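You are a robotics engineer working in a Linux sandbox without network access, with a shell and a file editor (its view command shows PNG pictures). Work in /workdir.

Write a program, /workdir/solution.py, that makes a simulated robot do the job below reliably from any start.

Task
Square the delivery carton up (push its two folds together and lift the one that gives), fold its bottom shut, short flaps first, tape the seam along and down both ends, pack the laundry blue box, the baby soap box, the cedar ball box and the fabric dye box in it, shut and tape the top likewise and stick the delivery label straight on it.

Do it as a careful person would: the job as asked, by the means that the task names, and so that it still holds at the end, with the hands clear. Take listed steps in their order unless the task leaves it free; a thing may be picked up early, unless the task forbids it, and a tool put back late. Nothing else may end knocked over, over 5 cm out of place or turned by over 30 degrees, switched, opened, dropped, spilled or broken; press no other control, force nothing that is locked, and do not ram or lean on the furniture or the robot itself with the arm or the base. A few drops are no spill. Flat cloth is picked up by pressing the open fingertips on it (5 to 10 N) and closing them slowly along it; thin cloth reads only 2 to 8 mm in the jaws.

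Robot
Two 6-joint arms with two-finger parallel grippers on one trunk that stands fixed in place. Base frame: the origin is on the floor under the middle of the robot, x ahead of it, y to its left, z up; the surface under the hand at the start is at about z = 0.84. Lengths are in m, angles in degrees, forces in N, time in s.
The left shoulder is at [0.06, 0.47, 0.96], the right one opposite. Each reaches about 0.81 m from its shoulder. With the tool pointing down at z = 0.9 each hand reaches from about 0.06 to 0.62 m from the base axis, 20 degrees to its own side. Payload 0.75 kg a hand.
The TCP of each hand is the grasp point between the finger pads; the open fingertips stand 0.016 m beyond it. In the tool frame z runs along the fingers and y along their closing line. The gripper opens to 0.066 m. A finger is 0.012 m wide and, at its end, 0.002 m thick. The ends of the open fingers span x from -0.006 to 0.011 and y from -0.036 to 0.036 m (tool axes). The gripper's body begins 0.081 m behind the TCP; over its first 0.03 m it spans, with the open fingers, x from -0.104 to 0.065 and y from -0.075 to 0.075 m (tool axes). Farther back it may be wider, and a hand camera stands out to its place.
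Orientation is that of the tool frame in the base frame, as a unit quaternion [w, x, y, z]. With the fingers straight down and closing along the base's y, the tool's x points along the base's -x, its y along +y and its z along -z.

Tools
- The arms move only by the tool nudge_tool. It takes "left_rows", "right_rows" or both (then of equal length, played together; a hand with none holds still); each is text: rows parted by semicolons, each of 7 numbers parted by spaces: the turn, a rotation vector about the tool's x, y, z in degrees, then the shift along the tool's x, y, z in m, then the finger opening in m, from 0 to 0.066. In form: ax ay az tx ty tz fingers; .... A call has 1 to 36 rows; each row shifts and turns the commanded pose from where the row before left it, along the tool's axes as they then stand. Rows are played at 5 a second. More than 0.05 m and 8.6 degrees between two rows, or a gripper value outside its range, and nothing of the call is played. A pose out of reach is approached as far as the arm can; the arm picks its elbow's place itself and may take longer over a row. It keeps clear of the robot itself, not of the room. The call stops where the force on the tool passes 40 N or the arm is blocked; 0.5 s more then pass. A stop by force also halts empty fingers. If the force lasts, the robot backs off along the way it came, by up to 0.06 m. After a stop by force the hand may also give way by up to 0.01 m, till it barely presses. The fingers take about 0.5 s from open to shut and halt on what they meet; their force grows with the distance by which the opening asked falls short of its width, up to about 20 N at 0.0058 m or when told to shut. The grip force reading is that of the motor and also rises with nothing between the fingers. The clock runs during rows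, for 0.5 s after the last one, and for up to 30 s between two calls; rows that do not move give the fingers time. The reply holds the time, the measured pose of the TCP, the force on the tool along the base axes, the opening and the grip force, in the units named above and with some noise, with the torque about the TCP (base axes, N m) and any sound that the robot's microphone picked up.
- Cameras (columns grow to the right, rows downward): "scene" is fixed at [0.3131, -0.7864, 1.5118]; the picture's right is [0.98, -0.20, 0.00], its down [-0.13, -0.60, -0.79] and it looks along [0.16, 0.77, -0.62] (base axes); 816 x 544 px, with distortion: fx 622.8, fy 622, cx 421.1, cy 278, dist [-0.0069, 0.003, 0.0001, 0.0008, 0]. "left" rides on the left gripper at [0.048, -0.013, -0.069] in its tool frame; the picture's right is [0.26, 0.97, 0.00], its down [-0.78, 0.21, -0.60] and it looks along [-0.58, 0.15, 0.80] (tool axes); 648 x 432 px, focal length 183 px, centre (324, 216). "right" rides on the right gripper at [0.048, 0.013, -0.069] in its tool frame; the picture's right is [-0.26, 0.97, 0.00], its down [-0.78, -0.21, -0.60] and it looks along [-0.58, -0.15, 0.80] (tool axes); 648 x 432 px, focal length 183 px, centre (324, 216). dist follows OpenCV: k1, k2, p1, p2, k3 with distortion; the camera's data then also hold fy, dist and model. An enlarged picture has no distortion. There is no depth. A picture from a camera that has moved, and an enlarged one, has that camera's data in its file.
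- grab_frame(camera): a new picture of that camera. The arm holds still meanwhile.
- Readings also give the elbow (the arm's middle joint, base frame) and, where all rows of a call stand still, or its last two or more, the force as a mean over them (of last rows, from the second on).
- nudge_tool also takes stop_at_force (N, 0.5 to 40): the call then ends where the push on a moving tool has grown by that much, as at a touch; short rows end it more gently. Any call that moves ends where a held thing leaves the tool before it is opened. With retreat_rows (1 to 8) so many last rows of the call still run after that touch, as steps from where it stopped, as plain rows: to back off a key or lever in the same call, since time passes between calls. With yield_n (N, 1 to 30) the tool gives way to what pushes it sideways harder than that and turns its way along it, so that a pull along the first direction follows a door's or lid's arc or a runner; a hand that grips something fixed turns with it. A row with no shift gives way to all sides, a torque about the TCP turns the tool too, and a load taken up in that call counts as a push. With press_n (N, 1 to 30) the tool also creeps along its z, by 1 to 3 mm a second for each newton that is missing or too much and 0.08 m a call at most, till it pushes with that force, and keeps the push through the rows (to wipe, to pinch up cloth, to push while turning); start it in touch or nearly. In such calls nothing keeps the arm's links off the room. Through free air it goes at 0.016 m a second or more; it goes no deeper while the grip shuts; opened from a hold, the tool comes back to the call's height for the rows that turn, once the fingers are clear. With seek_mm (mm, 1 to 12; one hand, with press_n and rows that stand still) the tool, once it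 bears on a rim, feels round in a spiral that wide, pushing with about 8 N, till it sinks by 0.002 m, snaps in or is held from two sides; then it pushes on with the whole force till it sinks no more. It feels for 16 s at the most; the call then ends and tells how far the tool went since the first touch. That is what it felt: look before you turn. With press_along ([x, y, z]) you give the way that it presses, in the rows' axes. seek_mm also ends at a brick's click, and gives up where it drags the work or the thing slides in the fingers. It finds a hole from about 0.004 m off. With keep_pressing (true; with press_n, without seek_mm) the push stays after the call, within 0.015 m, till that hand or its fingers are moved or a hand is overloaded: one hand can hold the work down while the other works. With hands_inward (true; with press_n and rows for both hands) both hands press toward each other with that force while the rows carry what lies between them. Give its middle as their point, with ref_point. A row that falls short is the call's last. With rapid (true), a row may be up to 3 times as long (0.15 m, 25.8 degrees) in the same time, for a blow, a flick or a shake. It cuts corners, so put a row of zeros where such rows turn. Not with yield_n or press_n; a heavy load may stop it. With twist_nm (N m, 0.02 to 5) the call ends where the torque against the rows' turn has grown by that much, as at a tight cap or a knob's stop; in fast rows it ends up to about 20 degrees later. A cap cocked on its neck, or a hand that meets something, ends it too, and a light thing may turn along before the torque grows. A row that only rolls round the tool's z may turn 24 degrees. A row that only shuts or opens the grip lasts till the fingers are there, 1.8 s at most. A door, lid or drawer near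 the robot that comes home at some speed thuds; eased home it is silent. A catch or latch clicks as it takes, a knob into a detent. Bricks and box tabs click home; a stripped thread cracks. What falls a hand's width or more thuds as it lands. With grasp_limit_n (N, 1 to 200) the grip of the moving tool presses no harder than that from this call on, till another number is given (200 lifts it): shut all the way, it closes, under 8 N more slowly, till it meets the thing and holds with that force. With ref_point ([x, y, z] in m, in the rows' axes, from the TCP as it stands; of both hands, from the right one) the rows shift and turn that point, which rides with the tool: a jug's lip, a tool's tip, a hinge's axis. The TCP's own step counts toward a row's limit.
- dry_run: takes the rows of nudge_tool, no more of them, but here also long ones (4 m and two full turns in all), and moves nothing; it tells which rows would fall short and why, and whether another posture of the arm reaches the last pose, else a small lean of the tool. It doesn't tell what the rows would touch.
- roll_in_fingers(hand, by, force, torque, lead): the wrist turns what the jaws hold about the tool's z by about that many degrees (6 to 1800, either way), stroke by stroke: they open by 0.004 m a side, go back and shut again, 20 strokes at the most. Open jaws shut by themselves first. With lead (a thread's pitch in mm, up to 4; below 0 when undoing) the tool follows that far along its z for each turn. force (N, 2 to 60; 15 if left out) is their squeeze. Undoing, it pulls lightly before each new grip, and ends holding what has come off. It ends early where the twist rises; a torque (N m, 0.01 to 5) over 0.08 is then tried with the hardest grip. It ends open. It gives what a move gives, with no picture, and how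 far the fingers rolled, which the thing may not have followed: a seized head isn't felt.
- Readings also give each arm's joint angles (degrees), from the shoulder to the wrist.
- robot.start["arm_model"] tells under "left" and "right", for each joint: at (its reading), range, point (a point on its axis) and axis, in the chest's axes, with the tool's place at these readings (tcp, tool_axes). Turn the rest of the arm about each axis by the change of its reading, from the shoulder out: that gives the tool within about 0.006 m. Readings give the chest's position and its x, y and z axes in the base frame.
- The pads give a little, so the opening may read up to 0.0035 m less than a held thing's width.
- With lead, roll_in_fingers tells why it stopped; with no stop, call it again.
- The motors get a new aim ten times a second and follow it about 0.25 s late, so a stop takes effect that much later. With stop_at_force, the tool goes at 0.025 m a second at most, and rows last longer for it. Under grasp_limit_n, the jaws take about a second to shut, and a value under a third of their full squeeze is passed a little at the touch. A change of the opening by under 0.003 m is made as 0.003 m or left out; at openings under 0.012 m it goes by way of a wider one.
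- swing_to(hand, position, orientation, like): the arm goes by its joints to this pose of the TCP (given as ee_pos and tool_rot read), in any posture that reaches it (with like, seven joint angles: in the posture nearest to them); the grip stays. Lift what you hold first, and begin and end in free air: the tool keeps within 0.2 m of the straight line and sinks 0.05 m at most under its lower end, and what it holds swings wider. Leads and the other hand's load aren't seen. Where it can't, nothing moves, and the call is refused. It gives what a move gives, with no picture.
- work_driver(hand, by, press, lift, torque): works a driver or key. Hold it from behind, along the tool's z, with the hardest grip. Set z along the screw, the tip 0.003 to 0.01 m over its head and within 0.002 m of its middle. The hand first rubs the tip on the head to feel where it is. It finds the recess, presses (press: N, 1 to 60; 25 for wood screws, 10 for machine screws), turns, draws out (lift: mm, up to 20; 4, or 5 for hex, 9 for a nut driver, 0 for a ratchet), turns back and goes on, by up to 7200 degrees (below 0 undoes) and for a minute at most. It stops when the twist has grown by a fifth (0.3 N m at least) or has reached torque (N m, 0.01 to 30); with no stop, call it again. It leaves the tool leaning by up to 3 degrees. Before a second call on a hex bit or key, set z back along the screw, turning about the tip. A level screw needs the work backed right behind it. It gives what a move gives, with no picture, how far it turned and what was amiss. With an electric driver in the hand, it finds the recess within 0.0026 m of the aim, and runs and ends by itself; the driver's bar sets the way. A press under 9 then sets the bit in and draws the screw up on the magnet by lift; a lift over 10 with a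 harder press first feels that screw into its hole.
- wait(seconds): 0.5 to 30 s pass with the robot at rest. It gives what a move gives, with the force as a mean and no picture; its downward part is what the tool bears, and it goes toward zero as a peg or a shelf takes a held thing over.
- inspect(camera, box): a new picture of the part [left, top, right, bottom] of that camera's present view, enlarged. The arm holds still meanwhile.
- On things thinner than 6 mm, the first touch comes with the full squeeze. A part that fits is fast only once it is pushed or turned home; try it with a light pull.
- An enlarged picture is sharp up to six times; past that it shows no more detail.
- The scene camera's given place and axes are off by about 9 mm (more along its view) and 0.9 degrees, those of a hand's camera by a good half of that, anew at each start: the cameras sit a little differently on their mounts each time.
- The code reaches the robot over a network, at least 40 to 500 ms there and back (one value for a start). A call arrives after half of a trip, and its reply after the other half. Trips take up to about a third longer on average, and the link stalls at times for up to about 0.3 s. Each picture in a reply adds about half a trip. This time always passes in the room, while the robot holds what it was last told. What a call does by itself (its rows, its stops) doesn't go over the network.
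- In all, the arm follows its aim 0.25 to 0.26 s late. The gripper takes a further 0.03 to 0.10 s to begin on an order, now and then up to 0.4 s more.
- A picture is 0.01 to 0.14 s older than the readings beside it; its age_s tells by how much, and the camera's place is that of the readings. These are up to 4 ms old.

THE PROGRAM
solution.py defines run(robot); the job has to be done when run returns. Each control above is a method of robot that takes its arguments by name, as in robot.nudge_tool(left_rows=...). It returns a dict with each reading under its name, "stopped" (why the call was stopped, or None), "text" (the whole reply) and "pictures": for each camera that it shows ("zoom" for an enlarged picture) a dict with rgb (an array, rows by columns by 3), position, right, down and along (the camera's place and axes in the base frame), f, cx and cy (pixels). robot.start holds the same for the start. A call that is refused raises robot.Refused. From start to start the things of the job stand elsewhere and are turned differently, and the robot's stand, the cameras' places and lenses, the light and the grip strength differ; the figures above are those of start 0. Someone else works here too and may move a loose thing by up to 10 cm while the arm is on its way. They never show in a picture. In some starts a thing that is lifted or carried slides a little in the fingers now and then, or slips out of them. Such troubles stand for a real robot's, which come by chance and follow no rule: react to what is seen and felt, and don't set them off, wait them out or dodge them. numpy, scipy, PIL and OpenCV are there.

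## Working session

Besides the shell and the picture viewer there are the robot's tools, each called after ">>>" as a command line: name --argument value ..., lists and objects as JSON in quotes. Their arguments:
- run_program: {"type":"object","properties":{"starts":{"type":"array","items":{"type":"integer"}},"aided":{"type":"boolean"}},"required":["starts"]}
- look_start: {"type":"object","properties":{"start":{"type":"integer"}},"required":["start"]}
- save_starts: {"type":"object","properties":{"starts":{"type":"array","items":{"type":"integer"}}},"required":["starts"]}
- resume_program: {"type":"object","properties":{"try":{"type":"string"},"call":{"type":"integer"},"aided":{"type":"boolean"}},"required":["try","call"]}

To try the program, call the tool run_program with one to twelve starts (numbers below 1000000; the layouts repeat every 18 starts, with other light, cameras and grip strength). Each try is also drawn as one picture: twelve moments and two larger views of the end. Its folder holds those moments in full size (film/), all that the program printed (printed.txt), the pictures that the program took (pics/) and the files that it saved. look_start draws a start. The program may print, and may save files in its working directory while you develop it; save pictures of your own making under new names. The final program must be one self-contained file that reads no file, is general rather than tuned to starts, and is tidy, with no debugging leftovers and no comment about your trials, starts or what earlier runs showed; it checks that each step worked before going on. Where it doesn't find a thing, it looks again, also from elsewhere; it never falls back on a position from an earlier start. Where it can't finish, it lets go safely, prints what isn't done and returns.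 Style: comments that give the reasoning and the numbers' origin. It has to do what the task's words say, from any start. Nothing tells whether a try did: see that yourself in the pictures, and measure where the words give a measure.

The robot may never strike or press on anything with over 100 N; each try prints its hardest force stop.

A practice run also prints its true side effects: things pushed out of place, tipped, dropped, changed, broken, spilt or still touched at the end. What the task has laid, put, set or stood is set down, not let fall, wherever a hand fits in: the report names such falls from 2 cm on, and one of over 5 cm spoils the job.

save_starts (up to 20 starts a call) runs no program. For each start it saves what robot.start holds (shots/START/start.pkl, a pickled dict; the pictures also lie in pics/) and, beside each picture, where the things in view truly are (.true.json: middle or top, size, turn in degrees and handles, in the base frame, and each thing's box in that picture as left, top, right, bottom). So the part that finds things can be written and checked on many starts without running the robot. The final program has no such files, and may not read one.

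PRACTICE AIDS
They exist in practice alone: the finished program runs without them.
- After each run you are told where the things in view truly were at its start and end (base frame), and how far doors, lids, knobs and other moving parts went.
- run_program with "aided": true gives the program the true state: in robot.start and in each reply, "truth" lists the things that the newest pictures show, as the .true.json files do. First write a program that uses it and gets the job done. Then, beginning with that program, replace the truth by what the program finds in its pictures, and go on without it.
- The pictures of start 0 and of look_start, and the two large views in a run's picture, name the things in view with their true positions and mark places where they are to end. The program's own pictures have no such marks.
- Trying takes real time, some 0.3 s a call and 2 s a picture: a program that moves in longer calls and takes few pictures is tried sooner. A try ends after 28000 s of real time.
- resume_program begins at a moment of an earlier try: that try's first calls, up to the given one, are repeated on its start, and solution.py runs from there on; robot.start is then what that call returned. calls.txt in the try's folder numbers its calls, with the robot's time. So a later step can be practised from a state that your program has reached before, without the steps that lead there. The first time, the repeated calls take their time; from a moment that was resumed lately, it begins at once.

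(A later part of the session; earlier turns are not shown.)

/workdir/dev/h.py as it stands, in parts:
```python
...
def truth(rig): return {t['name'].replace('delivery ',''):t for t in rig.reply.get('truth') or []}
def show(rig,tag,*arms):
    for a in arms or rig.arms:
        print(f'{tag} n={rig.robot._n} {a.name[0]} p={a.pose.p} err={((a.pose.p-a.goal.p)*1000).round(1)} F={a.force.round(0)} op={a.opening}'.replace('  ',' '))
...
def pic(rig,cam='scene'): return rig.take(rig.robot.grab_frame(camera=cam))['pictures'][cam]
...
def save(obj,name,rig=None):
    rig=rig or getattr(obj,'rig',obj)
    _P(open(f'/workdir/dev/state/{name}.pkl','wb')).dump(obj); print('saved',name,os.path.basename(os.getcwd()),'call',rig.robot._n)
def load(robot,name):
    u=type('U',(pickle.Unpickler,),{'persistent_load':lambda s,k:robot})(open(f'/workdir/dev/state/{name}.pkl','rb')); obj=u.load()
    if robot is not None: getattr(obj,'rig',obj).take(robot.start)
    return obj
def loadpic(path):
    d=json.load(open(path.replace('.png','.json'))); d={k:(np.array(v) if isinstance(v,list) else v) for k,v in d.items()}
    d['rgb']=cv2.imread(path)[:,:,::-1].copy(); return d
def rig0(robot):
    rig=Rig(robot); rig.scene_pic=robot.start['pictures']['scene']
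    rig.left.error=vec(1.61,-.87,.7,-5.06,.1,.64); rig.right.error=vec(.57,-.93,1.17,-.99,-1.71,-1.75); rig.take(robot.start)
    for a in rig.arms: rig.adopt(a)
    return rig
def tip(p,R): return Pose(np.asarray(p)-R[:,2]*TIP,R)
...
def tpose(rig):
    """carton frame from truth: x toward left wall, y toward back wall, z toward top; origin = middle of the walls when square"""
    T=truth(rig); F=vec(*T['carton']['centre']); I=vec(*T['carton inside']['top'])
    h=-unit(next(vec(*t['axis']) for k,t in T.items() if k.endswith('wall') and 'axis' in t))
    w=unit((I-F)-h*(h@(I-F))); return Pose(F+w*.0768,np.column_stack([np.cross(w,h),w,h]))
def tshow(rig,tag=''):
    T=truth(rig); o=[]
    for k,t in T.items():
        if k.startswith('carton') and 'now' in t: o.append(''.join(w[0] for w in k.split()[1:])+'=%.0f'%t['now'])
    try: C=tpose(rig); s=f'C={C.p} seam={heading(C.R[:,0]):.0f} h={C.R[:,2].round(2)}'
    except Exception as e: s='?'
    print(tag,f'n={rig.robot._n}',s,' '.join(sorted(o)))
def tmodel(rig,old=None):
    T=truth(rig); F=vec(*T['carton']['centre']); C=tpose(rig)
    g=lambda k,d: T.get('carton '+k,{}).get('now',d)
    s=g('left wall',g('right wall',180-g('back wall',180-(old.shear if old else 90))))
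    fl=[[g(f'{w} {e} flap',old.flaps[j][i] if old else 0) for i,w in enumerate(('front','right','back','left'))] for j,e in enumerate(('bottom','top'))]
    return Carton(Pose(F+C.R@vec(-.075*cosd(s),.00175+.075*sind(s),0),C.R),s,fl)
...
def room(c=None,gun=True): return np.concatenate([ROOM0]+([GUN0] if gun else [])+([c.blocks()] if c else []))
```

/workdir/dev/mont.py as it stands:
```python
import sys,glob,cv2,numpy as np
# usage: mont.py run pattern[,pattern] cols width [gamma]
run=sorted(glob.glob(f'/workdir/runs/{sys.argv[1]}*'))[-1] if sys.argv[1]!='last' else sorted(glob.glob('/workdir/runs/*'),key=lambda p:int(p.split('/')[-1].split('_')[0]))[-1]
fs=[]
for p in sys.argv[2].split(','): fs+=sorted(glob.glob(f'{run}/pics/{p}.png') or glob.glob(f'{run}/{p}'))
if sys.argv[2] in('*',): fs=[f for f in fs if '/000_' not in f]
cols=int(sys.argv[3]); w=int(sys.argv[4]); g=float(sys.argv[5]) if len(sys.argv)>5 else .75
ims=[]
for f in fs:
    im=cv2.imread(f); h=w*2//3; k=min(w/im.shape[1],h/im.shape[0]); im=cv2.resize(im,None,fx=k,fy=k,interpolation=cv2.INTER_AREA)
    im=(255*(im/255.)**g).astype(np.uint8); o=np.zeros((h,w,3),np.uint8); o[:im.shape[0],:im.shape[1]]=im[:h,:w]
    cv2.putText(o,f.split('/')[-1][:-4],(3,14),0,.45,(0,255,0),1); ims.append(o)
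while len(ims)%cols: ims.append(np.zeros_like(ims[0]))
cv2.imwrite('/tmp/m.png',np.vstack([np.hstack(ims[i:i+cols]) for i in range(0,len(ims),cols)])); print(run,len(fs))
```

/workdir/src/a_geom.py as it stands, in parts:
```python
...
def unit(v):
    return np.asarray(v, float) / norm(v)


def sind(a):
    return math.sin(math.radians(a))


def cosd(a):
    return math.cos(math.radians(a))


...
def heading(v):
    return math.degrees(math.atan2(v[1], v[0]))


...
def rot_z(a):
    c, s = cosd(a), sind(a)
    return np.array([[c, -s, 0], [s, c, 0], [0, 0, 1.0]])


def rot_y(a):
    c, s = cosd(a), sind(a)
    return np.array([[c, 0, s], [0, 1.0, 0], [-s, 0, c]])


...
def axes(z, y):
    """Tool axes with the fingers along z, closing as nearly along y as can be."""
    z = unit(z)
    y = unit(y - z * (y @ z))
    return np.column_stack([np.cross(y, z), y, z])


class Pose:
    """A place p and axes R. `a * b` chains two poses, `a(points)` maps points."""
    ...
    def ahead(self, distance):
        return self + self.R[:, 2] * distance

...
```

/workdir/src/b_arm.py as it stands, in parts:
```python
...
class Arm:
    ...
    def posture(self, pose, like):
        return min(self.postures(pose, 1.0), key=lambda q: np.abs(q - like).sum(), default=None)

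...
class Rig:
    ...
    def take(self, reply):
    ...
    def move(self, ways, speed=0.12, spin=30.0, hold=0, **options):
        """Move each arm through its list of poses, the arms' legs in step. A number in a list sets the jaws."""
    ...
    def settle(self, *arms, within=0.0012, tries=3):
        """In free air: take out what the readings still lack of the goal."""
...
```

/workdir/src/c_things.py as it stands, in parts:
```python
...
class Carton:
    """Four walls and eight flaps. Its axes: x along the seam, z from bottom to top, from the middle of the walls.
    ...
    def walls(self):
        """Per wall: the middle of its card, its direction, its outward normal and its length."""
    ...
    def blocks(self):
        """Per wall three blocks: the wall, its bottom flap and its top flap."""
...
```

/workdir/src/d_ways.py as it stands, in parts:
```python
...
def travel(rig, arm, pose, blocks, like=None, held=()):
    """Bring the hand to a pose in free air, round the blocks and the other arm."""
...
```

View /tmp/m.png

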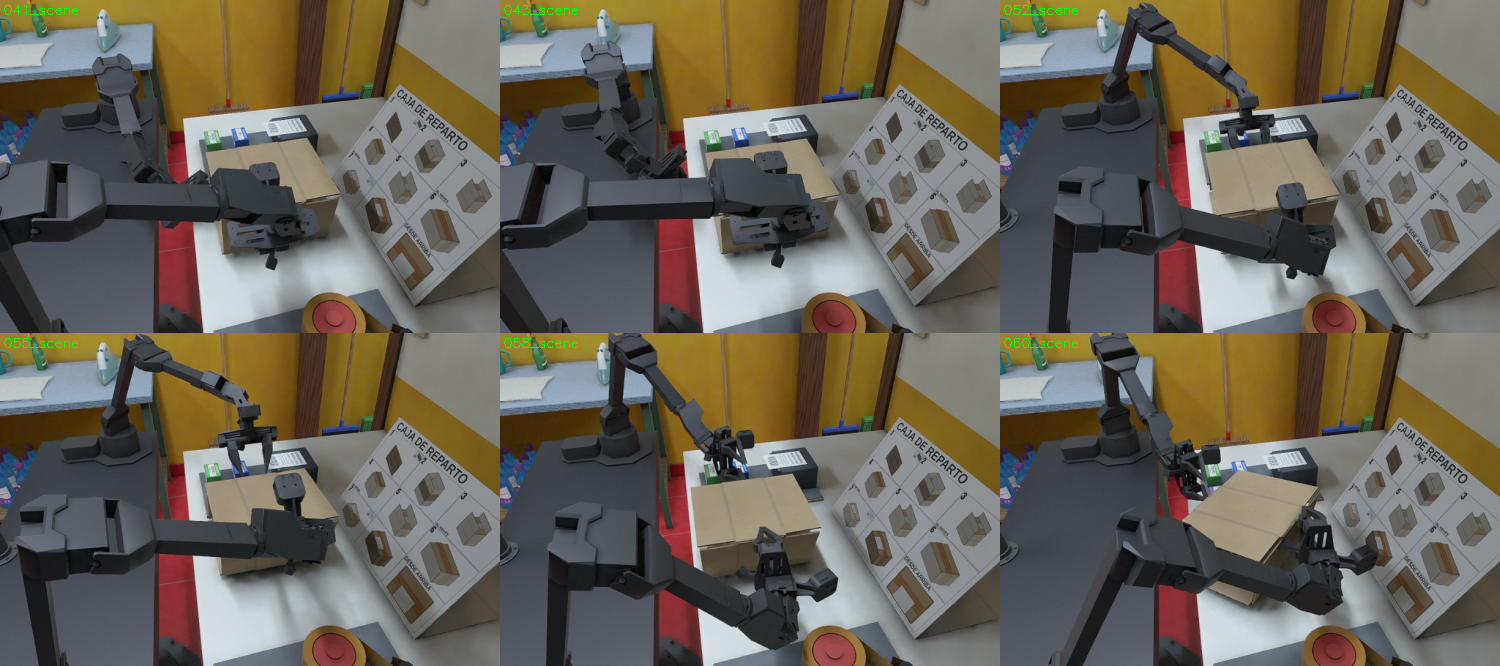

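```bash
cd /workdir; cat > solution.py <<'E'
import sys; sys.path.insert(0,'/workdir/dev')
from h import *
def run(robot):
    g=rig0(robot); L,R=g.arms; g.scene_pic=loadpic('/workdir/start0/pics/000_scene.png')
    g.move({L:L.goal+vec(-.04,0,.08),R:R.goal+vec(0,-.03,.05)}); pic(g); tshow(g)
    c=tmodel(g); C=c.pose
    pref={L:aim(-65,38)[:,2],R:aim(85,38)[:,2]}
    def hand(a,C,gap):
        l=C.R[:,2]*a.side; z=unit(pref[a]-l*(l@pref[a])); Rr=axes(z,l)
        n=-a.side*C.R[:,0]
        off=max(n@(Rr@vec(x,0,TIP)) for x in(-.005,.008))
        return Pose(C(vec(a.side*(.1135+gap),0,0))-n*off-(z*TIP-n*(n@z*TIP)),Rr)
    for a in g.arms: travel(g,a,hand(a,C,.04)+.03*Z,room(c))
    print(L.q,R.q)
    g.move({a:(hand(a,C,.02),.055) for a in g.arms}); g.settle(L,R); save(g,'near')
    for gap in (.004,0,-.004,-.008,-.012,-.018):
        g.move({a:hand(a,C,gap) for a in g.arms},speed=.04); show(g,str(gap))
    tshow(g); pic(g,'left'); pic(g,'right')
    G=-.018
    C1=C+.075*Z
    g.move({a:hand(a,C1,G) for a in g.arms},speed=.08); show(g,'up'); pic(g); tshow(g)
    def Cs(k): return Pose(C1.p+k*(vec(.42,-.13,1.0)-C1.p),rot_y(90*k)@C1.R)
    g.move({a:[hand(a,Cs(k),G) for k in np.linspace(0,1,16)] for a in g.arms}); show(g,'turned'); pic(g); tshow(g); print(L.q,R.q)
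    save(g,'turned')
E
```

```text
(no output)
```

>>> resume_program --try "015_start0" --call 29 --aided true

```text
start 0: the program ran to its end; ended at 71 s after 22 calls; force stops 0; side effects: pc carton right is still touched; pc carton left is still touched; picture: runs/029_start0/film.png
truly, at the start (base frame, m): laundry blue box middle [0.439, 0.193, 0.869], turned -89.0 degrees; delivery carton inside top [0.4, -0.115, 0.918], turned -90.0 degrees; baby soap box middle [0.442, 0.083, 0.868], turned -89.0 degrees; cedar ball box middle [0.354, 0.191, 0.87], turned -89.0 degrees; fabric dye box middle [0.357, 0.081, 0.867], turned -89.0 degrees; delivery label middle [0.566, 0.141, 0.926], turned -89.0 degrees; delivery carton left bottom flap middle [0.36, -0.08, 0.848], turned to 0.0 degrees (shut 90.0, open 0.0); goods board middle [0.486, 0.139, 0.845], turned -89.0 degrees; delivery carton front bottom flap middle [0.356, -0.115, 0.842], turned to 0.0 degrees (shut 90.0, open 0.0); delivery carton left wall middle [0.445, -0.08, 0.848], turned to 2.0 degrees (shut 90.0, open 0.0); delivery carton back bottom flap middle [0.356, -0.265, 0.851], turned to 0.0 degrees (shut 90.0, open 0.0); label feeder middle [0.592, 0.142, 0.888], turned -89.0 degrees; delivery carton right bottom flap middle [0.36, -0.3, 0.844], turned to -0.0 degrees (shut 90.0, open 0.0); delivery carton back wall middle [0.445, -0.265, 0.851], turned to 178.0 degrees (shut 90.0, open 0.0); delivery carton left top flap middle [0.53, -0.08, 0.848], turned to 0.0 degrees (shut 90.0, open 0.0); delivery carton front top flap middle [0.534, -0.115, 0.842], turned to 0.0 degrees (shut 90.0, open 0.0)
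truly, at the end (base frame, m): delivery carton middle [0.411, -0.087, 0.886], turned -84.0 degrees; laundry blue box middle [0.439, 0.193, 0.869], turned -89.0 degrees; baby soap box middle [0.442, 0.084, 0.868], turned -88.0 degrees; cedar ball box middle [0.354, 0.191, 0.87], turned -89.0 degrees; fabric dye box middle [0.357, 0.081, 0.867], turned -89.0 degrees; delivery label middle [0.566, 0.142, 0.926], turned -89.0 degrees; delivery carton right wall middle [0.424, -0.215, 1.001], turned to 45.6 degrees (shut 90.0, open 0.0); delivery carton right bottom flap middle [0.34, -0.224, 1.001], turned to -0.0 degrees (shut 90.0, open 0.0); delivery carton left wall middle [0.403, -0.011, 0.914], turned to 45.6 degrees (shut 90.0, open 0.0); delivery carton right top flap middle [0.509, -0.206, 1.001], turned to -0.0 degrees (shut 90.0, open 0.0); delivery carton back wall middle [0.416, -0.139, 1.029], turned to 134.4 degrees (shut 90.0, open 0.0); delivery carton left top flap middle [0.487, -0.003, 0.914], turned to 1.2 degrees (shut 90.0, open 0.0); delivery carton left bottom flap middle [0.319, -0.021, 0.914], turned to 1.4 degrees (shut 90.0, open 0.0); delivery carton back bottom flap middle [0.328, -0.148, 1.029], turned to 0.0 degrees (shut 90.0, open 0.0); delivery carton back top flap middle [0.505, -0.129, 1.03], turned to -1.2 degrees (shut 90.0, open 0.0); delivery carton front top flap middle [0.499, -0.078, 0.886], turned to 0.2 degrees (shut 90.0, open 0.0)
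truly, parts that move: delivery carton left bottom flap turns from 90 (shut) to 0 (open) degrees: 0 at the start, 0 to 1.4 on the way, 1.4 at the end; delivery carton front bottom flap turns from 90 (shut) to 0 (open) degrees: 0 at the start, -0.1 to 0 on the way, -0 at the end; delivery carton left wall turns from 90 (shut) to 0 (open) degrees: 2 at the start, 2 to 79.1 on the way, 45.6 at the end; delivery carton back bottom flap turns from 90 (shut) to 0 (open) degrees: 0 at the start, 0 to 0 on the way, 0 at the end; delivery carton right bottom flap turns from 90 (shut) to 0 (open) degrees: -0 at the start, -0 to -0 on the way, -0 at the end; delivery carton back wall turns from 90 (shut) to 0 (open) degrees: 178 at the start, 100.9 to 178 on the way, 134.4 at the end; delivery carton left top flap turns from 90 (shut) to 0 (open) degrees: 0 at the start, 0 to 1.3 on the way, 1.2 at the end; delivery carton front top flap turns from 90 (shut) to 0 (open) degrees: 0 at the start, 0 to 0.2 on the way, 0.2 at the end
 n=3 C=[ 0.45  -0.111  0.919] seam=92 h=[ 1.    0.03 -0.  ] bbf=0 btf=-1 bw=102 fbf=-0 lbf=-0 lw=78 rbf=-0 rtf=-0 rw=78
[-35.89  27.63  84.3  -54.76  47.9   83.74] [   2.57   16.17  103.47   55.61   71.49 -113.75]
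saved near 029_start0 call 11
0.004 n=12 l p=[0.447 0.008 0.927] err=[ 0.5 1. -0.1] F=[-11. 10.  1.] op=0.0554
0.004 n=12 r p=[ 0.454 -0.26  0.928] err=[-0.7 -0.7 0.1] F=[-7. -2. 1.] op=0.0546
0 n=13 l p=[0.447 0.003 0.927] err=[ 0.  0.3 -0. ] F=[-11. 11.  1.] op=0.0554
0 n=13 r p=[ 0.453 -0.256 0.927] err=[-1. -0.7 -1. ] F=[-11. -3.  1.] op=0.0546
-0.004 n=14 l p=[ 0.447 -0.   0.928] err=[0.7 1.2 0.8] F=[-12. 12.  2.] op=0.0554
-0.004 n=14 r p=[ 0.454 -0.253 0.926] err=[-0.7 -2. -1.4] F=[-11. -4.  1.] op=0.0546
-0.008 n=15 l p=[ 0.449 -0.003 0.929] err=[2.7 2.1 1.9] F=[-12. 12.  1.] op=0.0554
-0.008 n=15 r p=[ 0.454 -0.251 0.925] err=[ 0.2 -3.7 -2.3] F=[-13. -5.  2.] op=0.0546
-0.012 n=16 l p=[ 0.45 -0.008 0.928] err=[2.9 1. 0.5] F=[-12. 12.  1.] op=0.0554
-0.012 n=16 r p=[ 0.455 -0.247 0.926] err=[ 0.9 -4. -1.7] F=[-13. -5.  2.] op=0.0546
-0.018 n=17 l p=[ 0.451 -0.015 0.929] err=[3.6 0.6 1.5] F=[-12. 12.  0.] op=0.0554
-0.018 n=17 r p=[ 0.455 -0.241 0.926] err=[ 1.4 -3.4 -1.4] F=[-13. -5.  1.] op=0.0546
 n=17 C=[ 0.45  -0.089  0.942] seam=92 h=[ 1.    0.04 -0.  ] bbf=0 btf=-1 bw=126 fbf=-0 ftf=0 lbf=-0 ltf=1 lw=54 rbf=-0 rtf=-0 rw=54
up n=20 l p=[ 0.446 -0.014 1.006] err=[-1.  1.  3.9] F=[ 0. 2. -7.] op=0.0554
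up n=20 r p=[ 0.452 -0.24  1.001] err=[-1.6 -2.9 -1.3] F=[-1. -1. -8.] op=0.0546
 n=21 ? bbf=0 btf=-1 bw=121 fbf=-0 ftf=0 lbf=-0 ltf=1 lw=59 rbf=-0 rtf=-0 rw=59
turned n=22 l p=[ 0.417 -0.015 1.005] err=[3.9 2.1 1.9] F=[10. -6. -6.] op=0.0553
turned n=22 r p=[ 0.421 -0.244 0.997] err=[ 1.5 -1.8 -0.1] F=[11. -3. -8.] op=0.0545
 n=23 ? bbf=0 btf=-1 bw=134 ftf=0 lbf=1 ltf=1 lw=46 rbf=-0 rtf=-0 rw=46
[ -47.99   25.23  105.8  -154.06   42.7    71.24] [  4.57  19.27 121.77  98.71  85.39 -51.55]
saved turned 029_start0 call 23
```

```bash
cd /workdir; head -20 runs/029*/printed.txt; python3 dev/mont.py last '*' 3 500 0.8
```

```text
 n=3 C=[ 0.45  -0.111  0.919] seam=92 h=[ 1.    0.03 -0.  ] bbf=0 btf=-1 bw=102 fbf=-0 lbf=-0 lw=78 rbf=-0 rtf=-0 rw=78
[-35.89  27.63  84.3  -54.76  47.9   83.74] [   2.57   16.17  103.47   55.61   71.49 -113.75]
saved near 029_start0 call 11
0.004 n=12 l p=[0.447 0.008 0.927] err=[ 0.5 1. -0.1] F=[-11. 10.  1.] op=0.0554
0.004 n=12 r p=[ 0.454 -0.26  0.928] err=[-0.7 -0.7 0.1] F=[-7. -2. 1.] op=0.0546
0 n=13 l p=[0.447 0.003 0.927] err=[ 0.  0.3 -0. ] F=[-11. 11.  1.] op=0.0554
0 n=13 r p=[ 0.453 -0.256 0.927] err=[-1. -0.7 -1. ] F=[-11. -3.  1.] op=0.0546
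-0.004 n=14 l p=[ 0.447 -0.   0.928] err=[0.7 1.2 0.8] F=[-12. 12.  2.] op=0.0554
-0.004 n=14 r p=[ 0.454 -0.253 0.926] err=[-0.7 -2. -1.4] F=[-11. -4.  1.] op=0.0546
-0.008 n=15 l p=[ 0.449 -0.003 0.929] err=[2.7 2.1 1.9] F=[-12. 12.  1.] op=0.0554
-0.008 n=15 r p=[ 0.454 -0.251 0.925] err=[ 0.2 -3.7 -2.3] F=[-13. -5.  2.] op=0.0546
-0.012 n=16 l p=[ 0.45 -0.008 0.928] err=[2.9 1. 0.5] F=[-12. 12.  1.] op=0.0554
-0.012 n=16 r p=[ 0.455 -0.247 0.926] err=[ 0.9 -4. -1.7] F=[-13. -5.  2.] op=0.0546
-0.018 n=17 l p=[ 0.451 -0.015 0.929] err=[3.6 0.6 1.5] F=[-12. 12.  0.] op=0.0554
-0.018 n=17 r p=[ 0.455 -0.241 0.926] err=[ 1.4 -3.4 -1.4] F=[-13. -5.  1.] op=0.0546
 n=17 C=[ 0.45  -0.089  0.942] seam=92 h=[ 1.    0.04 -0.  ] bbf=0 btf=-1 bw=126 fbf=-0 ftf=0 lbf=-0 ltf=1 lw=54 rbf=-0 rtf=-0 rw=54
up n=20 l p=[ 0.446 -0.014 1.006] err=[-1.  1.  3.9] F=[ 0. 2. -7.] op=0.0554
up n=20 r p=[ 0.452 -0.24  1.001] err=[-1.6 -2.9 -1.3] F=[-1. -1. -8.] op=0.0546
 n=21 ? bbf=0 btf=-1 bw=121 fbf=-0 ftf=0 lbf=-0 ltf=1 lw=59 rbf=-0 rtf=-0 rw=59
turned n=22 l p=[ 0.417 -0.015 1.005] err=[3.9 2.1 1.9] F=[10. -6. -6.] op=0.0553
/workdir/runs/029_start0 6
```

View /tmp/m.png

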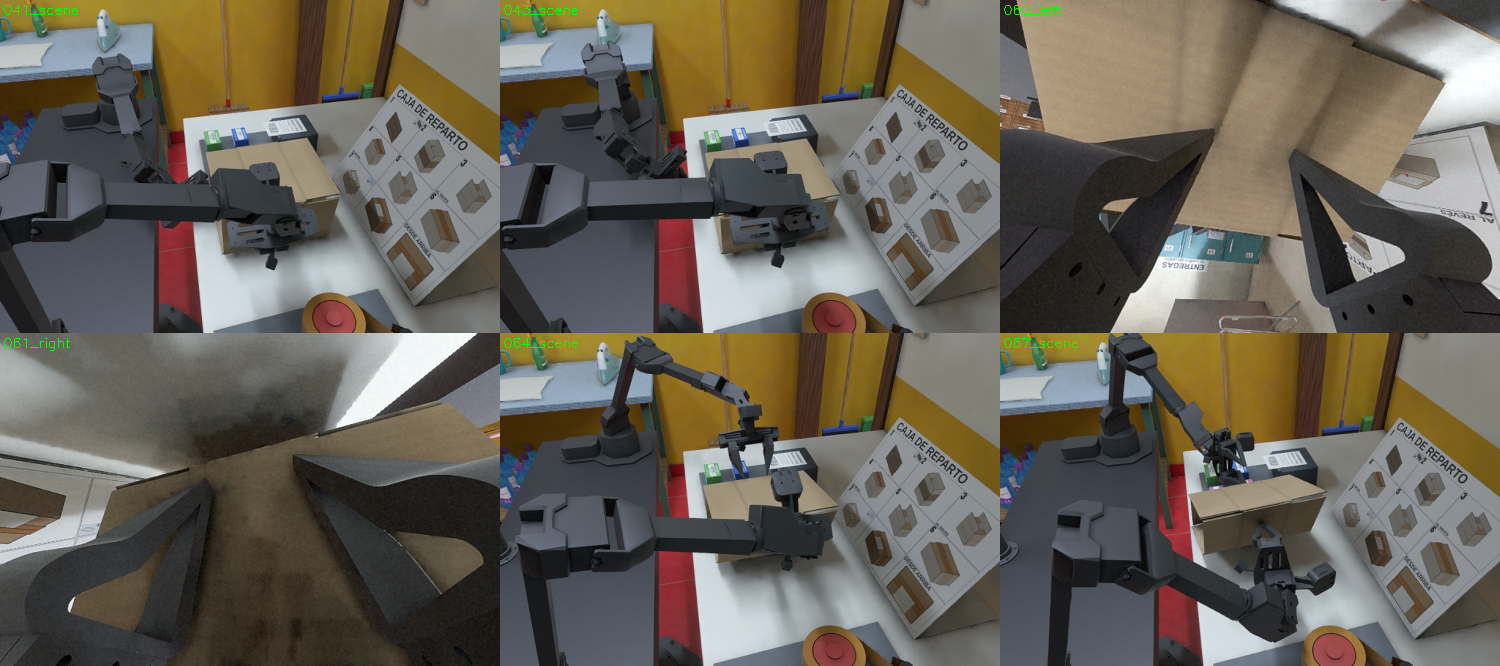

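```bash
cd /workdir; cat > solution.py <<'E'
import sys; sys.path.insert(0,'/workdir/dev')
from h import *
def run(robot):
    g=rig0(robot); L,R=g.arms; g.scene_pic=loadpic('/workdir/start0/pics/000_scene.png')
    g.move({L:L.goal+vec(-.04,0,.08),R:R.goal+vec(0,-.03,.05)}); pic(g); tshow(g)
    c=tmodel(g); C=c.pose
    travel(g,L,Pose((.3,.2,1.1),aim(-40,45)),room(c))
    m=list(c.walls())[2][0]
    RR=axes(C.R[:,2],C.R[:,1])
    G=tip(C(m+Z*(-.0505+.009)),RR)
    travel(g,R,G.ahead(-.11),room(c)); g.settle(R); print(R.q)
    g.move({R:(G,.04)}); g.settle(R); show(g,'at',R); pic(g,'right'); tshow(g)
    g.move({R:0.0},hold=2); show(g,'shut',R); tshow(g); pic(g); save(g,'pinch')
    s0=c.shear
    def at(s,dy,dz=0): return G+vec(0,dy-.15*(cosd(s)-cosd(s0)),.15*(sind(s)-sind(s0))+dz)
    g.move({R:at(s0,0,.015)},speed=.05); tshow(g,'up')
    g.move({R:at(s0,-.09,.015)}); tshow(g,'right')
    g.move({R:at(s0,-.09)},speed=.05); tshow(g,'down')
    for s1,s2 in ((s0,110),(110,130),(130,146),(146,120),(120,90)):
        g.move({R:[at(s,-.09,-.004) for s in np.linspace(s1,s2,8)]},speed=.08); show(g,str(s2),R); tshow(g)
    pic(g); save(g,'bent')
E
```

```text
(no output)
```

>>> resume_program --try "015_start0" --call 29 --aided true

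```text
start 0: the program ran to its end; ended at 75 s after 20 calls; force stops 0; side effects: pc carton back is still touched; picture: runs/030_start0/film.png
truly, at the start (base frame, m): laundry blue box middle [0.439, 0.193, 0.869], turned -89.0 degrees; delivery carton inside top [0.4, -0.115, 0.918], turned -90.0 degrees; baby soap box middle [0.442, 0.083, 0.868], turned -89.0 degrees; cedar ball box middle [0.354, 0.191, 0.87], turned -89.0 degrees; fabric dye box middle [0.357, 0.081, 0.867], turned -89.0 degrees; delivery label middle [0.566, 0.141, 0.926], turned -89.0 degrees; delivery carton left bottom flap middle [0.36, -0.08, 0.848], turned to 0.0 degrees (shut 90.0, open 0.0); goods board middle [0.486, 0.139, 0.845], turned -89.0 degrees; delivery carton front bottom flap middle [0.356, -0.115, 0.842], turned to 0.0 degrees (shut 90.0, open 0.0); delivery carton left wall middle [0.445, -0.08, 0.848], turned to 2.0 degrees (shut 90.0, open 0.0); delivery carton back bottom flap middle [0.356, -0.265, 0.851], turned to 0.0 degrees (shut 90.0, open 0.0); label feeder middle [0.592, 0.142, 0.888], turned -89.0 degrees; delivery carton right bottom flap middle [0.36, -0.3, 0.844], turned to -0.0 degrees (shut 90.0, open 0.0); delivery carton back wall middle [0.445, -0.265, 0.851], turned to 178.0 degrees (shut 90.0, open 0.0); delivery carton left top flap middle [0.53, -0.08, 0.848], turned to 0.0 degrees (shut 90.0, open 0.0); delivery carton front top flap middle [0.534, -0.115, 0.842], turned to 0.0 degrees (shut 90.0, open 0.0)
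truly, at the end (base frame, m): delivery carton middle [0.45, -0.204, 0.842], turned -89.0 degrees; laundry blue box middle [0.439, 0.193, 0.869], turned -89.0 degrees; delivery carton inside top [0.405, -0.204, 0.919], turned -89.0 degrees; baby soap box middle [0.442, 0.084, 0.868], turned -88.0 degrees; cedar ball box middle [0.354, 0.191, 0.87], turned -89.0 degrees; fabric dye box middle [0.357, 0.081, 0.867], turned -89.0 degrees; delivery label middle [0.566, 0.141, 0.926], turned -89.0 degrees; delivery carton back bottom flap middle [0.36, -0.201, 0.994], turned to 1.1 degrees (shut 90.0, open 0.0); delivery carton back wall middle [0.449, -0.2, 0.996], turned to 88.6 degrees (shut 90.0, open 0.0); delivery carton left bottom flap middle [0.364, -0.091, 0.918], turned to -0.0 degrees (shut 90.0, open 0.0); delivery carton left wall middle [0.449, -0.09, 0.919], turned to 91.4 degrees (shut 90.0, open 0.0); delivery carton right bottom flap middle [0.366, -0.315, 0.918], turned to -0.0 degrees (shut 90.0, open 0.0); delivery carton back top flap middle [0.538, -0.199, 0.997], turned to -1.2 degrees (shut 90.0, open 0.0); delivery carton right wall middle [0.451, -0.314, 0.919], turned to 91.4 degrees (shut 90.0, open 0.0); delivery carton front bottom flap middle [0.361, -0.205, 0.842], turned to 0.4 degrees (shut 90.0, open 0.0); delivery carton left top flap middle [0.534, -0.09, 0.92], turned to 1.2 degrees (shut 90.0, open 0.0)
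truly, parts that move: delivery carton left bottom flap turns from 90 (shut) to 0 (open) degrees: 0 at the start, 0 to 0 on the way, -0 at the end; delivery carton front bottom flap turns from 90 (shut) to 0 (open) degrees: 0 at the start, -0.1 to 0.4 on the way, 0.4 at the end; delivery carton left wall turns from 90 (shut) to 0 (open) degrees: 2 at the start, 2 to 135 on the way, 91.4 at the end; delivery carton back bottom flap turns from 90 (shut) to 0 (open) degrees: 0 at the start, 0 to 1.1 on the way, 1.1 at the end; delivery carton right bottom flap turns from 90 (shut) to 0 (open) degrees: -0 at the start, -0 to -0 on the way, -0 at the end; delivery carton back wall turns from 90 (shut) to 0 (open) degrees: 178 at the start, 45 to 178 on the way, 88.6 at the end; delivery carton left top flap turns from 90 (shut) to 0 (open) degrees: 0 at the start, 0 to 1.3 on the way, 1.2 at the end; delivery carton front top flap turns from 90 (shut) to 0 (open) degrees: 0 at the start, 0 to 0.3 on the way, 0.3 at the end
 n=3 C=[ 0.45  -0.111  0.919] seam=92 h=[ 1.    0.03 -0.  ] bbf=0 btf=-1 bw=102 fbf=-0 lbf=-0 lw=78 rbf=-0 rtf=-0 rw=78
[  85.87   15.67  127.37  -94.69   86.59 -126.95]
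at n=9 r p=[ 0.393 -0.143 0.992] err=[-0.3 -0.1 -0.5] F=[ -5. -10.  4.] op=0.04
 n=10 C=[ 0.45  -0.111  0.919] seam=92 h=[ 1.    0.03 -0.  ] bbf=0 btf=-1 bw=102 fbf=-0 ftf=0 lbf=-0 ltf=1 lw=78 rbf=-0 rtf=-0 rw=78
shut n=11 r p=[ 0.394 -0.142 0.993] err=[1. 1.1 0.6] F=[ -5. -10.  3.] op=0.0029
 n=11 C=[ 0.45  -0.111  0.919] seam=91 h=[ 1.    0.02 -0.  ] bbf=0 btf=-1 bw=102 fbf=0 ftf=0 lbf=-0 ltf=1 lw=78 rbf=-0 rtf=-0 rw=78
saved pinch 030_start0 call 12
up n=13 C=[ 0.449 -0.113  0.929] seam=91 h=[ 1.    0.02 -0.01] bbf=0 btf=-1 bw=102 fbf=0 ftf=0 lbf=-0 ltf=1 lw=78 rbf=-0 rtf=-0 rw=78
right n=14 ? bbf=0 btf=-1 bw=102 fbf=0 ftf=0 lbf=-0 ltf=1 lw=78 rbf=-0 rtf=-0 rw=78
down n=15 ? bbf=0 btf=-1 bw=102 fbf=0 ftf=0 lbf=-0 ltf=1 lw=78 rbf=-0 rtf=-0 rw=78
110 n=16 r p=[ 0.392 -0.151 0.987] err=[-1.2 -0.2 4.1] F=[-2. -8. 7.] op=0.0029
 n=16 ? bbf=0 btf=-1 bw=70 fbf=0 ftf=0 lbf=-0 ltf=1 lw=110 rbf=-0 rtf=-0 rw=110
130 n=17 r p=[ 0.392 -0.105 0.96 ] err=[-1.6 0.9 3.2] F=[ -3. -10.  6.] op=0.0029
 n=17 ? bbf=0 btf=-1 bw=49 fbf=0 ftf=0 lbf=-0 ltf=1 lw=131 rbf=-0 rtf=-0 rw=131
146 n=18 r p=[ 0.392 -0.073 0.949] err=[-1.6 4.8 23.3] F=[-4. -9. 20.] op=0.0055
 n=18 ? bbf=1 btf=-1 bw=45 fbf=0 ftf=0 lbf=-0 ltf=1 lw=135 rbf=-0 rtf=-0 rw=135
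120 n=19 r p=[ 0.393 -0.126 0.975] err=[-0.5 1.2 3.5] F=[ 4. 12. -4.] op=0.0029
 n=19 ? bbf=1 btf=-1 bw=59 fbf=0 ftf=0 lbf=-0 ltf=1 lw=121 rbf=-0 rtf=-0 rw=121
90 n=20 r p=[ 0.393 -0.199 0.996] err=[-0.2 3.  3.9] F=[ 4. 12. -4.] op=0.0029
 n=20 ? bbf=1 btf=-1 bw=88 fbf=0 ftf=0 lbf=-0 ltf=1 lw=92 rbf=-0 rtf=-0 rw=92
saved bent 030_start0 call 21
```

```bash
cd /workdir; python3 dev/mont.py last '*' 3 500 0.8
```

```text
/workdir/runs/030_start0 5
```

View /tmp/m.png

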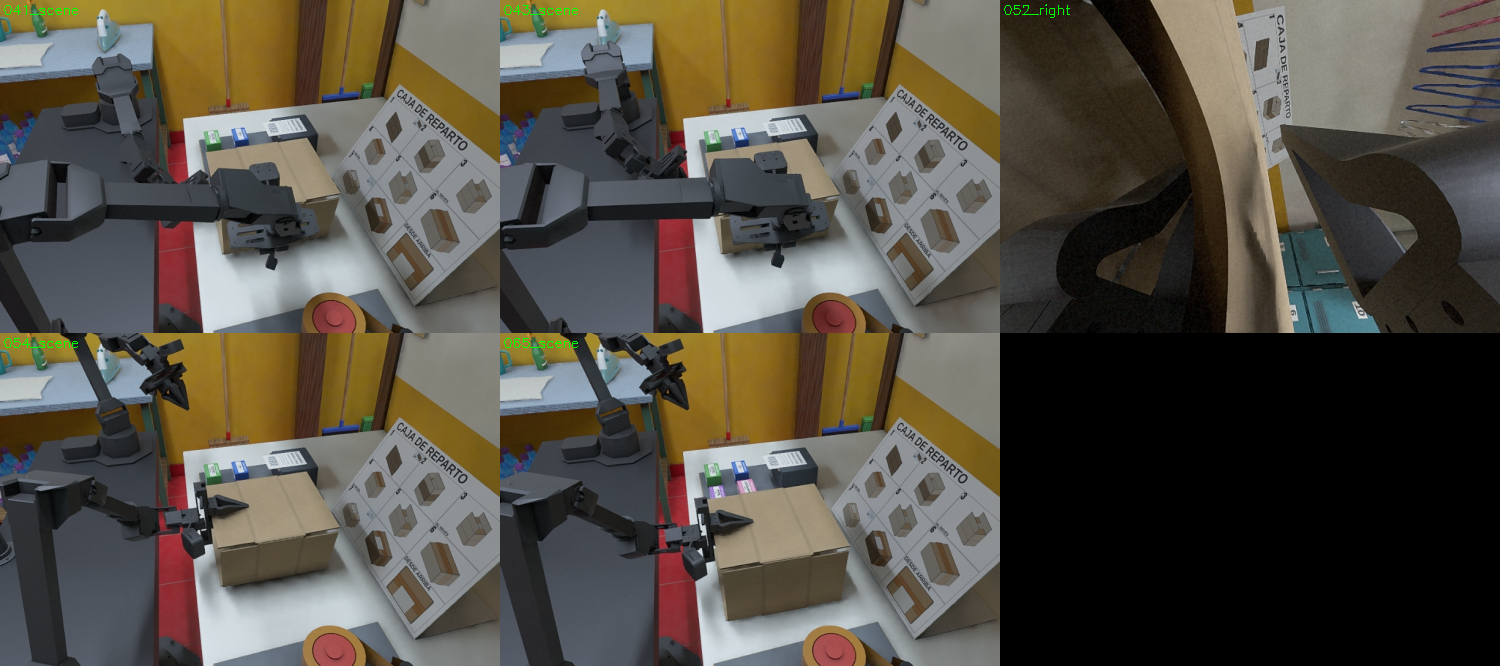

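```bash
cd /workdir; tail -2 runs/030_start0/calls.txt; cat > solution.py <<'E'
import sys; sys.path.insert(0,'/workdir/dev')
from h import *
def run(robot):
    g=load(robot,'bent'); L,R=g.arms
    c=tmodel(g); hold=R.pose.inv()*c.pose; C0=c.pose
    R.load=(.1,hold.p)
    C1=C0+vec(-.02,.03,.09)
    g.move({R:C1*hold.inv()}); tshow(g,'up')
    def Cs(k): return Pose(C1.p+k*(vec(.42,-.15,1.0)-C1.p),rot_z(-120*k)@rot_y(90*min(1,k*1.5))@C1.R)
    way=[Cs(k)*hold.inv() for k in np.linspace(0,1,16)]
    q=R.q
    for p in way[::3]: q=R.posture(p,q); print(q)
    g.move({R:way}); pic(g); tshow(g,'turned')
    C=tpose(g); hold=R.pose.inv()*C
    C2=Pose((.42,-.13,.9665),rot_z(-30)@np.diag([1.,-1,-1]))
    g.move({R:[(C2+.02*Z)*hold.inv(),(C2-.002*Z)*hold.inv()]},speed=.06); show(g,'down',R); tshow(g)
    R.load=None
    g.move({R:.03},hold=2); tshow(g)
    g.move({R:R.goal.ahead(-.11)}); pic(g); tshow(g)
    g.take(robot.wait(seconds=10)); tshow(g); save(g,'stood')
E
```

```text
48 75.2 s nudge_tool
49 75.3 s grab_frame
```

>>> resume_program --try "030_start0" --call 49 --aided true

```text
start 0: the program crashed; ended at 75 s after 0 calls; force stops 0; side effects: pc carton back is still touched; picture: runs/031_start0/film.png
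truly, at the start (base frame, m): laundry blue box middle [0.439, 0.193, 0.869], turned -89.0 degrees; delivery carton inside top [0.4, -0.115, 0.918], turned -90.0 degrees; baby soap box middle [0.442, 0.083, 0.868], turned -89.0 degrees; cedar ball box middle [0.354, 0.191, 0.87], turned -89.0 degrees; fabric dye box middle [0.357, 0.081, 0.867], turned -89.0 degrees; delivery label middle [0.566, 0.141, 0.926], turned -89.0 degrees; delivery carton left bottom flap middle [0.36, -0.08, 0.848], turned to 0.0 degrees (shut 90.0, open 0.0); goods board middle [0.486, 0.139, 0.845], turned -89.0 degrees; delivery carton front bottom flap middle [0.356, -0.115, 0.842], turned to 0.0 degrees (shut 90.0, open 0.0); delivery carton left wall middle [0.445, -0.08, 0.848], turned to 2.0 degrees (shut 90.0, open 0.0); delivery carton back bottom flap middle [0.356, -0.265, 0.851], turned to 0.0 degrees (shut 90.0, open 0.0); label feeder middle [0.592, 0.142, 0.888], turned -89.0 degrees; delivery carton right bottom flap middle [0.36, -0.3, 0.844], turned to -0.0 degrees (shut 90.0, open 0.0); delivery carton back wall middle [0.445, -0.265, 0.851], turned to 178.0 degrees (shut 90.0, open 0.0); delivery carton left top flap middle [0.53, -0.08, 0.848], turned to 0.0 degrees (shut 90.0, open 0.0); delivery carton front top flap middle [0.534, -0.115, 0.842], turned to 0.0 degrees (shut 90.0, open 0.0)
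truly, at the end (base frame, m): delivery carton middle [0.45, -0.204, 0.842], turned -89.0 degrees; laundry blue box middle [0.439, 0.193, 0.869], turned -89.0 degrees; delivery carton inside top [0.405, -0.204, 0.919], turned -89.0 degrees; baby soap box middle [0.442, 0.084, 0.868], turned -88.0 degrees; cedar ball box middle [0.354, 0.191, 0.87], turned -89.0 degrees; fabric dye box middle [0.357, 0.081, 0.867], turned -89.0 degrees; delivery label middle [0.566, 0.141, 0.926], turned -89.0 degrees; delivery carton back bottom flap middle [0.36, -0.201, 0.994], turned to 1.1 degrees (shut 90.0, open 0.0); delivery carton back wall middle [0.449, -0.2, 0.996], turned to 88.6 degrees (shut 90.0, open 0.0); delivery carton left bottom flap middle [0.364, -0.091, 0.918], turned to -0.0 degrees (shut 90.0, open 0.0); delivery carton left wall middle [0.449, -0.09, 0.919], turned to 91.4 degrees (shut 90.0, open 0.0); delivery carton right bottom flap middle [0.366, -0.315, 0.918], turned to -0.0 degrees (shut 90.0, open 0.0); delivery carton back top flap middle [0.538, -0.199, 0.997], turned to -1.2 degrees (shut 90.0, open 0.0); delivery carton right wall middle [0.451, -0.314, 0.919], turned to 91.4 degrees (shut 90.0, open 0.0); delivery carton front bottom flap middle [0.361, -0.205, 0.842], turned to 0.4 degrees (shut 90.0, open 0.0); delivery carton left top flap middle [0.534, -0.09, 0.919], turned to 1.2 degrees (shut 90.0, open 0.0)
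truly, parts that move: delivery carton left bottom flap turns from 90 (shut) to 0 (open) degrees: 0 at the start, 0 to 0 on the way, -0 at the end; delivery carton front bottom flap turns from 90 (shut) to 0 (open) degrees: 0 at the start, -0.1 to 0.4 on the way, 0.4 at the end; delivery carton left wall turns from 90 (shut) to 0 (open) degrees: 2 at the start, 2 to 135 on the way, 91.4 at the end; delivery carton back bottom flap turns from 90 (shut) to 0 (open) degrees: 0 at the start, 0 to 1.1 on the way, 1.1 at the end; delivery carton right bottom flap turns from 90 (shut) to 0 (open) degrees: -0 at the start, -0 to -0 on the way, -0 at the end; delivery carton back wall turns from 90 (shut) to 0 (open) degrees: 178 at the start, 45 to 178 on the way, 88.6 at the end; delivery carton left top flap turns from 90 (shut) to 0 (open) degrees: 0 at the start, 0 to 1.3 on the way, 1.2 at the end; delivery carton front top flap turns from 90 (shut) to 0 (open) degrees: 0 at the start, 0 to 0.3 on the way, 0.3 at the end
Traceback (most recent call last):
  File "solution.py", line 5, in run
    c=tmodel(g); hold=R.pose.inv()*c.pose; C0=c.pose
  File "/workdir/dev/h.py", line 65, in tmodel
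    T=truth(rig); F=vec(*T['carton']['centre']); C=tpose(rig)
                                                   ~~~~~^^^^^
  File "/workdir/dev/h.py", line 54, in tpose
    T=truth(rig); F=vec(*T['carton']['centre']); I=vec(*T['carton inside']['top'])
                                                        ~^^^^^^^^^^^^^^^^^
KeyError: 'carton inside'
```

```bash
cd /workdir; python3 dev/mont.py last '*' 3 500 0.8
```

```text
/workdir/runs/031_start0 1
```

View /tmp/m.png

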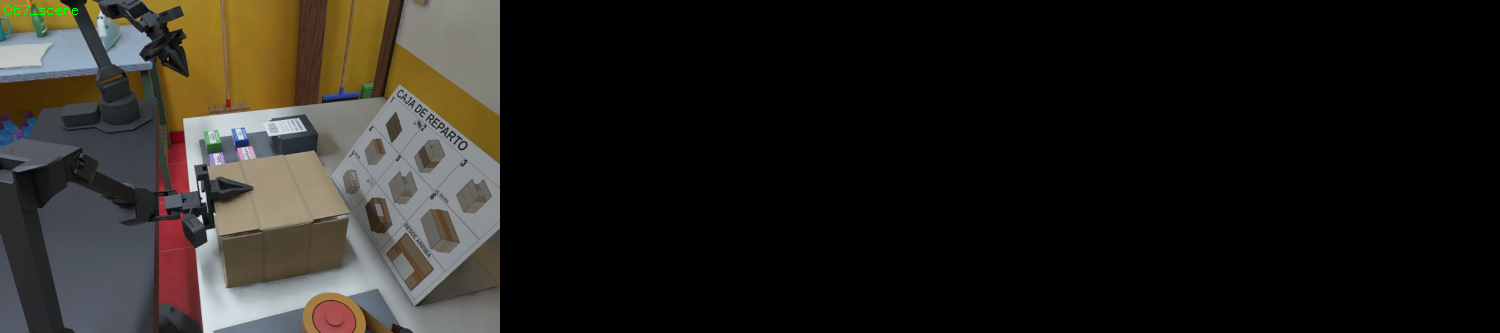

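```bash
cd /workdir; cat >> dev/h.py <<'E'
WN=('front','right','back','left')
def tmodel(rig,old=None):
    T=truth(rig); old=old or getattr(rig,'tc',None)
    g=lambda k,d: T.get('carton '+k,{}).get('now',d)
    s=g('left wall',g('right wall',180-g('back wall',180-(old.shear if old else 90))))
    fl=[[g(f'{w} {e} flap',old.flaps[j][i] if old else 0) for i,w in enumerate(WN)] for j,e in enumerate(('bottom','top'))]
    c=Carton(Pose(),s,fl); M=c.blocks().mean(1); A=[];B=[];U=[];V=[]; W=list(c.walls())
    for i,w in enumerate(WN):
        for j,n in enumerate((f'carton {w} wall' if i else 'carton',f'carton {w} bottom flap',f'carton {w} top flap')):
            if n in T:
                A.append(M[3*i+j]); B.append(T[n]['centre'])
                if 'axis' in T[n]: U.append(-Z if j==0 else W[i][1]*(-1 if j==1 else 1)); V.append(T[n]['axis'])
    if len(A)<2: return old
    A,B=np.array(A),np.array(B); H=(B-B.mean(0)).T@(A-A.mean(0))+np.array(V).T@np.array(U)*.002
    u,_,vt=np.linalg.svd(H); Rr=u@np.diag([1,1,np.linalg.det(u@vt)])@vt
    c.pose=Pose(B.mean(0)-Rr@A.mean(0),Rr); c.res=np.abs(c.pose(A)-B).max(); rig.tc=c; return c
def tpose(rig): return tmodel(rig).pose
def tshow(rig,tag=''):
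    c=tmodel(rig); C=c.pose
    print(tag,f'n={rig.robot._n} C={C.p} seam={heading(C.R[:,0]):.1f} h={C.R[:,2].round(2)} sh={c.shear:.0f} B={c.flaps[0].round()} T={c.flaps[1].round()}'.replace('. ',' '),'RES%.3f'%c.res if c.res>.003 else '')
E
```

```text
(no output)
```

>>> resume_program --try "030_start0" --call 49 --aided true

```text
start 0: the program crashed; ended at 77 s after 1 calls; force stops 0; side effects: pc carton back is still touched; picture: runs/032_start0/film.png
truly, at the start (base frame, m): laundry blue box middle [0.439, 0.193, 0.869], turned -89.0 degrees; delivery carton inside top [0.4, -0.115, 0.918], turned -90.0 degrees; baby soap box middle [0.442, 0.083, 0.868], turned -89.0 degrees; cedar ball box middle [0.354, 0.191, 0.87], turned -89.0 degrees; fabric dye box middle [0.357, 0.081, 0.867], turned -89.0 degrees; delivery label middle [0.566, 0.141, 0.926], turned -89.0 degrees; delivery carton left bottom flap middle [0.36, -0.08, 0.848], turned to 0.0 degrees (shut 90.0, open 0.0); goods board middle [0.486, 0.139, 0.845], turned -89.0 degrees; delivery carton front bottom flap middle [0.356, -0.115, 0.842], turned to 0.0 degrees (shut 90.0, open 0.0); delivery carton left wall middle [0.445, -0.08, 0.848], turned to 2.0 degrees (shut 90.0, open 0.0); delivery carton back bottom flap middle [0.356, -0.265, 0.851], turned to 0.0 degrees (shut 90.0, open 0.0); label feeder middle [0.592, 0.142, 0.888], turned -89.0 degrees; delivery carton right bottom flap middle [0.36, -0.3, 0.844], turned to -0.0 degrees (shut 90.0, open 0.0); delivery carton back wall middle [0.445, -0.265, 0.851], turned to 178.0 degrees (shut 90.0, open 0.0); delivery carton left top flap middle [0.53, -0.08, 0.848], turned to 0.0 degrees (shut 90.0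, open 0.0); delivery carton front top flap middle [0.534, -0.115, 0.842], turned to 0.0 degrees (shut 90.0, open 0.0)
truly, at the end (base frame, m): delivery carton middle [0.429, -0.166, 0.932], turned -90.0 degrees; laundry blue box middle [0.439, 0.193, 0.869], turned -89.0 degrees; delivery carton inside top [0.385, -0.166, 1.009], turned -90.0 degrees; baby soap box middle [0.442, 0.084, 0.868], turned -88.0 degrees; cedar ball box middle [0.354, 0.191, 0.87], turned -89.0 degrees; fabric dye box middle [0.357, 0.081, 0.867], turned -89.0 degrees; delivery label middle [0.566, 0.141, 0.926], turned -89.0 degrees; delivery carton back bottom flap middle [0.34, -0.17, 1.085], turned to 1.1 degrees (shut 90.0, open 0.0); delivery carton back wall middle [0.429, -0.169, 1.085], turned to 91.5 degrees (shut 90.0, open 0.0); delivery carton left bottom flap middle [0.344, -0.056, 1.008], turned to -0.0 degrees (shut 90.0, open 0.0); delivery carton right bottom flap middle [0.345, -0.28, 1.009], turned to -0.0 degrees (shut 90.0, open 0.0); delivery carton left wall middle [0.428, -0.056, 1.008], turned to 88.5 degrees (shut 90.0, open 0.0); delivery carton back top flap middle [0.518, -0.168, 1.086], turned to -1.2 degrees (shut 90.0, open 0.0); delivery carton right wall middle [0.43, -0.279, 1.009], turned to 88.5 degrees (shut 90.0, open 0.0); delivery carton front bottom flap middle [0.34, -0.167, 0.932], turned to 0.4 degrees (shut 90.0, open 0.0); delivery carton left top flap middle [0.513, -0.056, 1.008], turned to 1.2 degrees (shut 90.0, open 0.0)
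truly, parts that move: delivery carton left bottom flap turns from 90 (shut) to 0 (open) degrees: 0 at the start, 0 to 0 on the way, -0 at the end; delivery carton front bottom flap turns from 90 (shut) to 0 (open) degrees: 0 at the start, 0 to 0.4 on the way, 0.4 at the end; delivery carton left wall turns from 90 (shut) to 0 (open) degrees: 2 at the start, 2 to 91.5 on the way, 88.5 at the end; delivery carton back bottom flap turns from 90 (shut) to 0 (open) degrees: 0 at the start, 0 to 1.1 on the way, 1.1 at the end; delivery carton right bottom flap turns from 90 (shut) to 0 (open) degrees: -0 at the start, -0 to -0 on the way, -0 at the end; delivery carton back wall turns from 90 (shut) to 0 (open) degrees: 178 at the start, 88.5 to 178 on the way, 91.5 at the end; delivery carton left top flap turns from 90 (shut) to 0 (open) degrees: 0 at the start, 0 to 1.2 on the way, 1.2 at the end; delivery carton front top flap turns from 90 (shut) to 0 (open) degrees: 0 at the start, 0 to 0 on the way, 0 at the end
up n=2 C=[ 0.429 -0.168  1.009] seam=90.5 h=[1   0.01 0  ] sh=88 B=[ 0 -0  1 -0.] T=[ 0  0 -1  1.] 
[  68.945    2.1    123.174 -104.028   71.767 -142.041]
[  63.448   13.197   85.948  -64.238   81.873 -172.542]
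[  50.739   25.707   54.177  142.888 -101.506    1.293]
[  36.762   22.091   57.722  170.314 -101.355   17.152]
[  34.499   13.077   73.201   -1.487   92.623 -139.238]
[  38.785    9.762   78.155   -1.829   91.819 -110.932]
Traceback (most recent call last):
  File "solution.py", line 13, in run
    g.move({R:way}); pic(g); tshow(g,'turned')
    ~~~~~~^^^^^^^^^
  File "/workdir/src/b_arm.py", line 226, in move
    steps = [{arm: self.rows(arm, [paths[arm][min(k, len(paths[arm]) - 1)]]) for arm in ways}
                   ~~~~~~~~~^^^^^^^^^^^^^^^^^^^^^^^^^^^^^^^^^^^^^^^^^^^^^^^^
  File "/workdir/src/b_arm.py", line 191, in rows
    raise Trouble(f'the {arm.name} hand cannot reach {pose.p.round(3)}')
a_geom.Trouble: the right hand cannot reach [ 0.424 -0.162  1.102]
```

```bash
cd /workdir; python3 dev/mont.py last '*' 3 500 0.8
```

```text
/workdir/runs/032_start0 1
```

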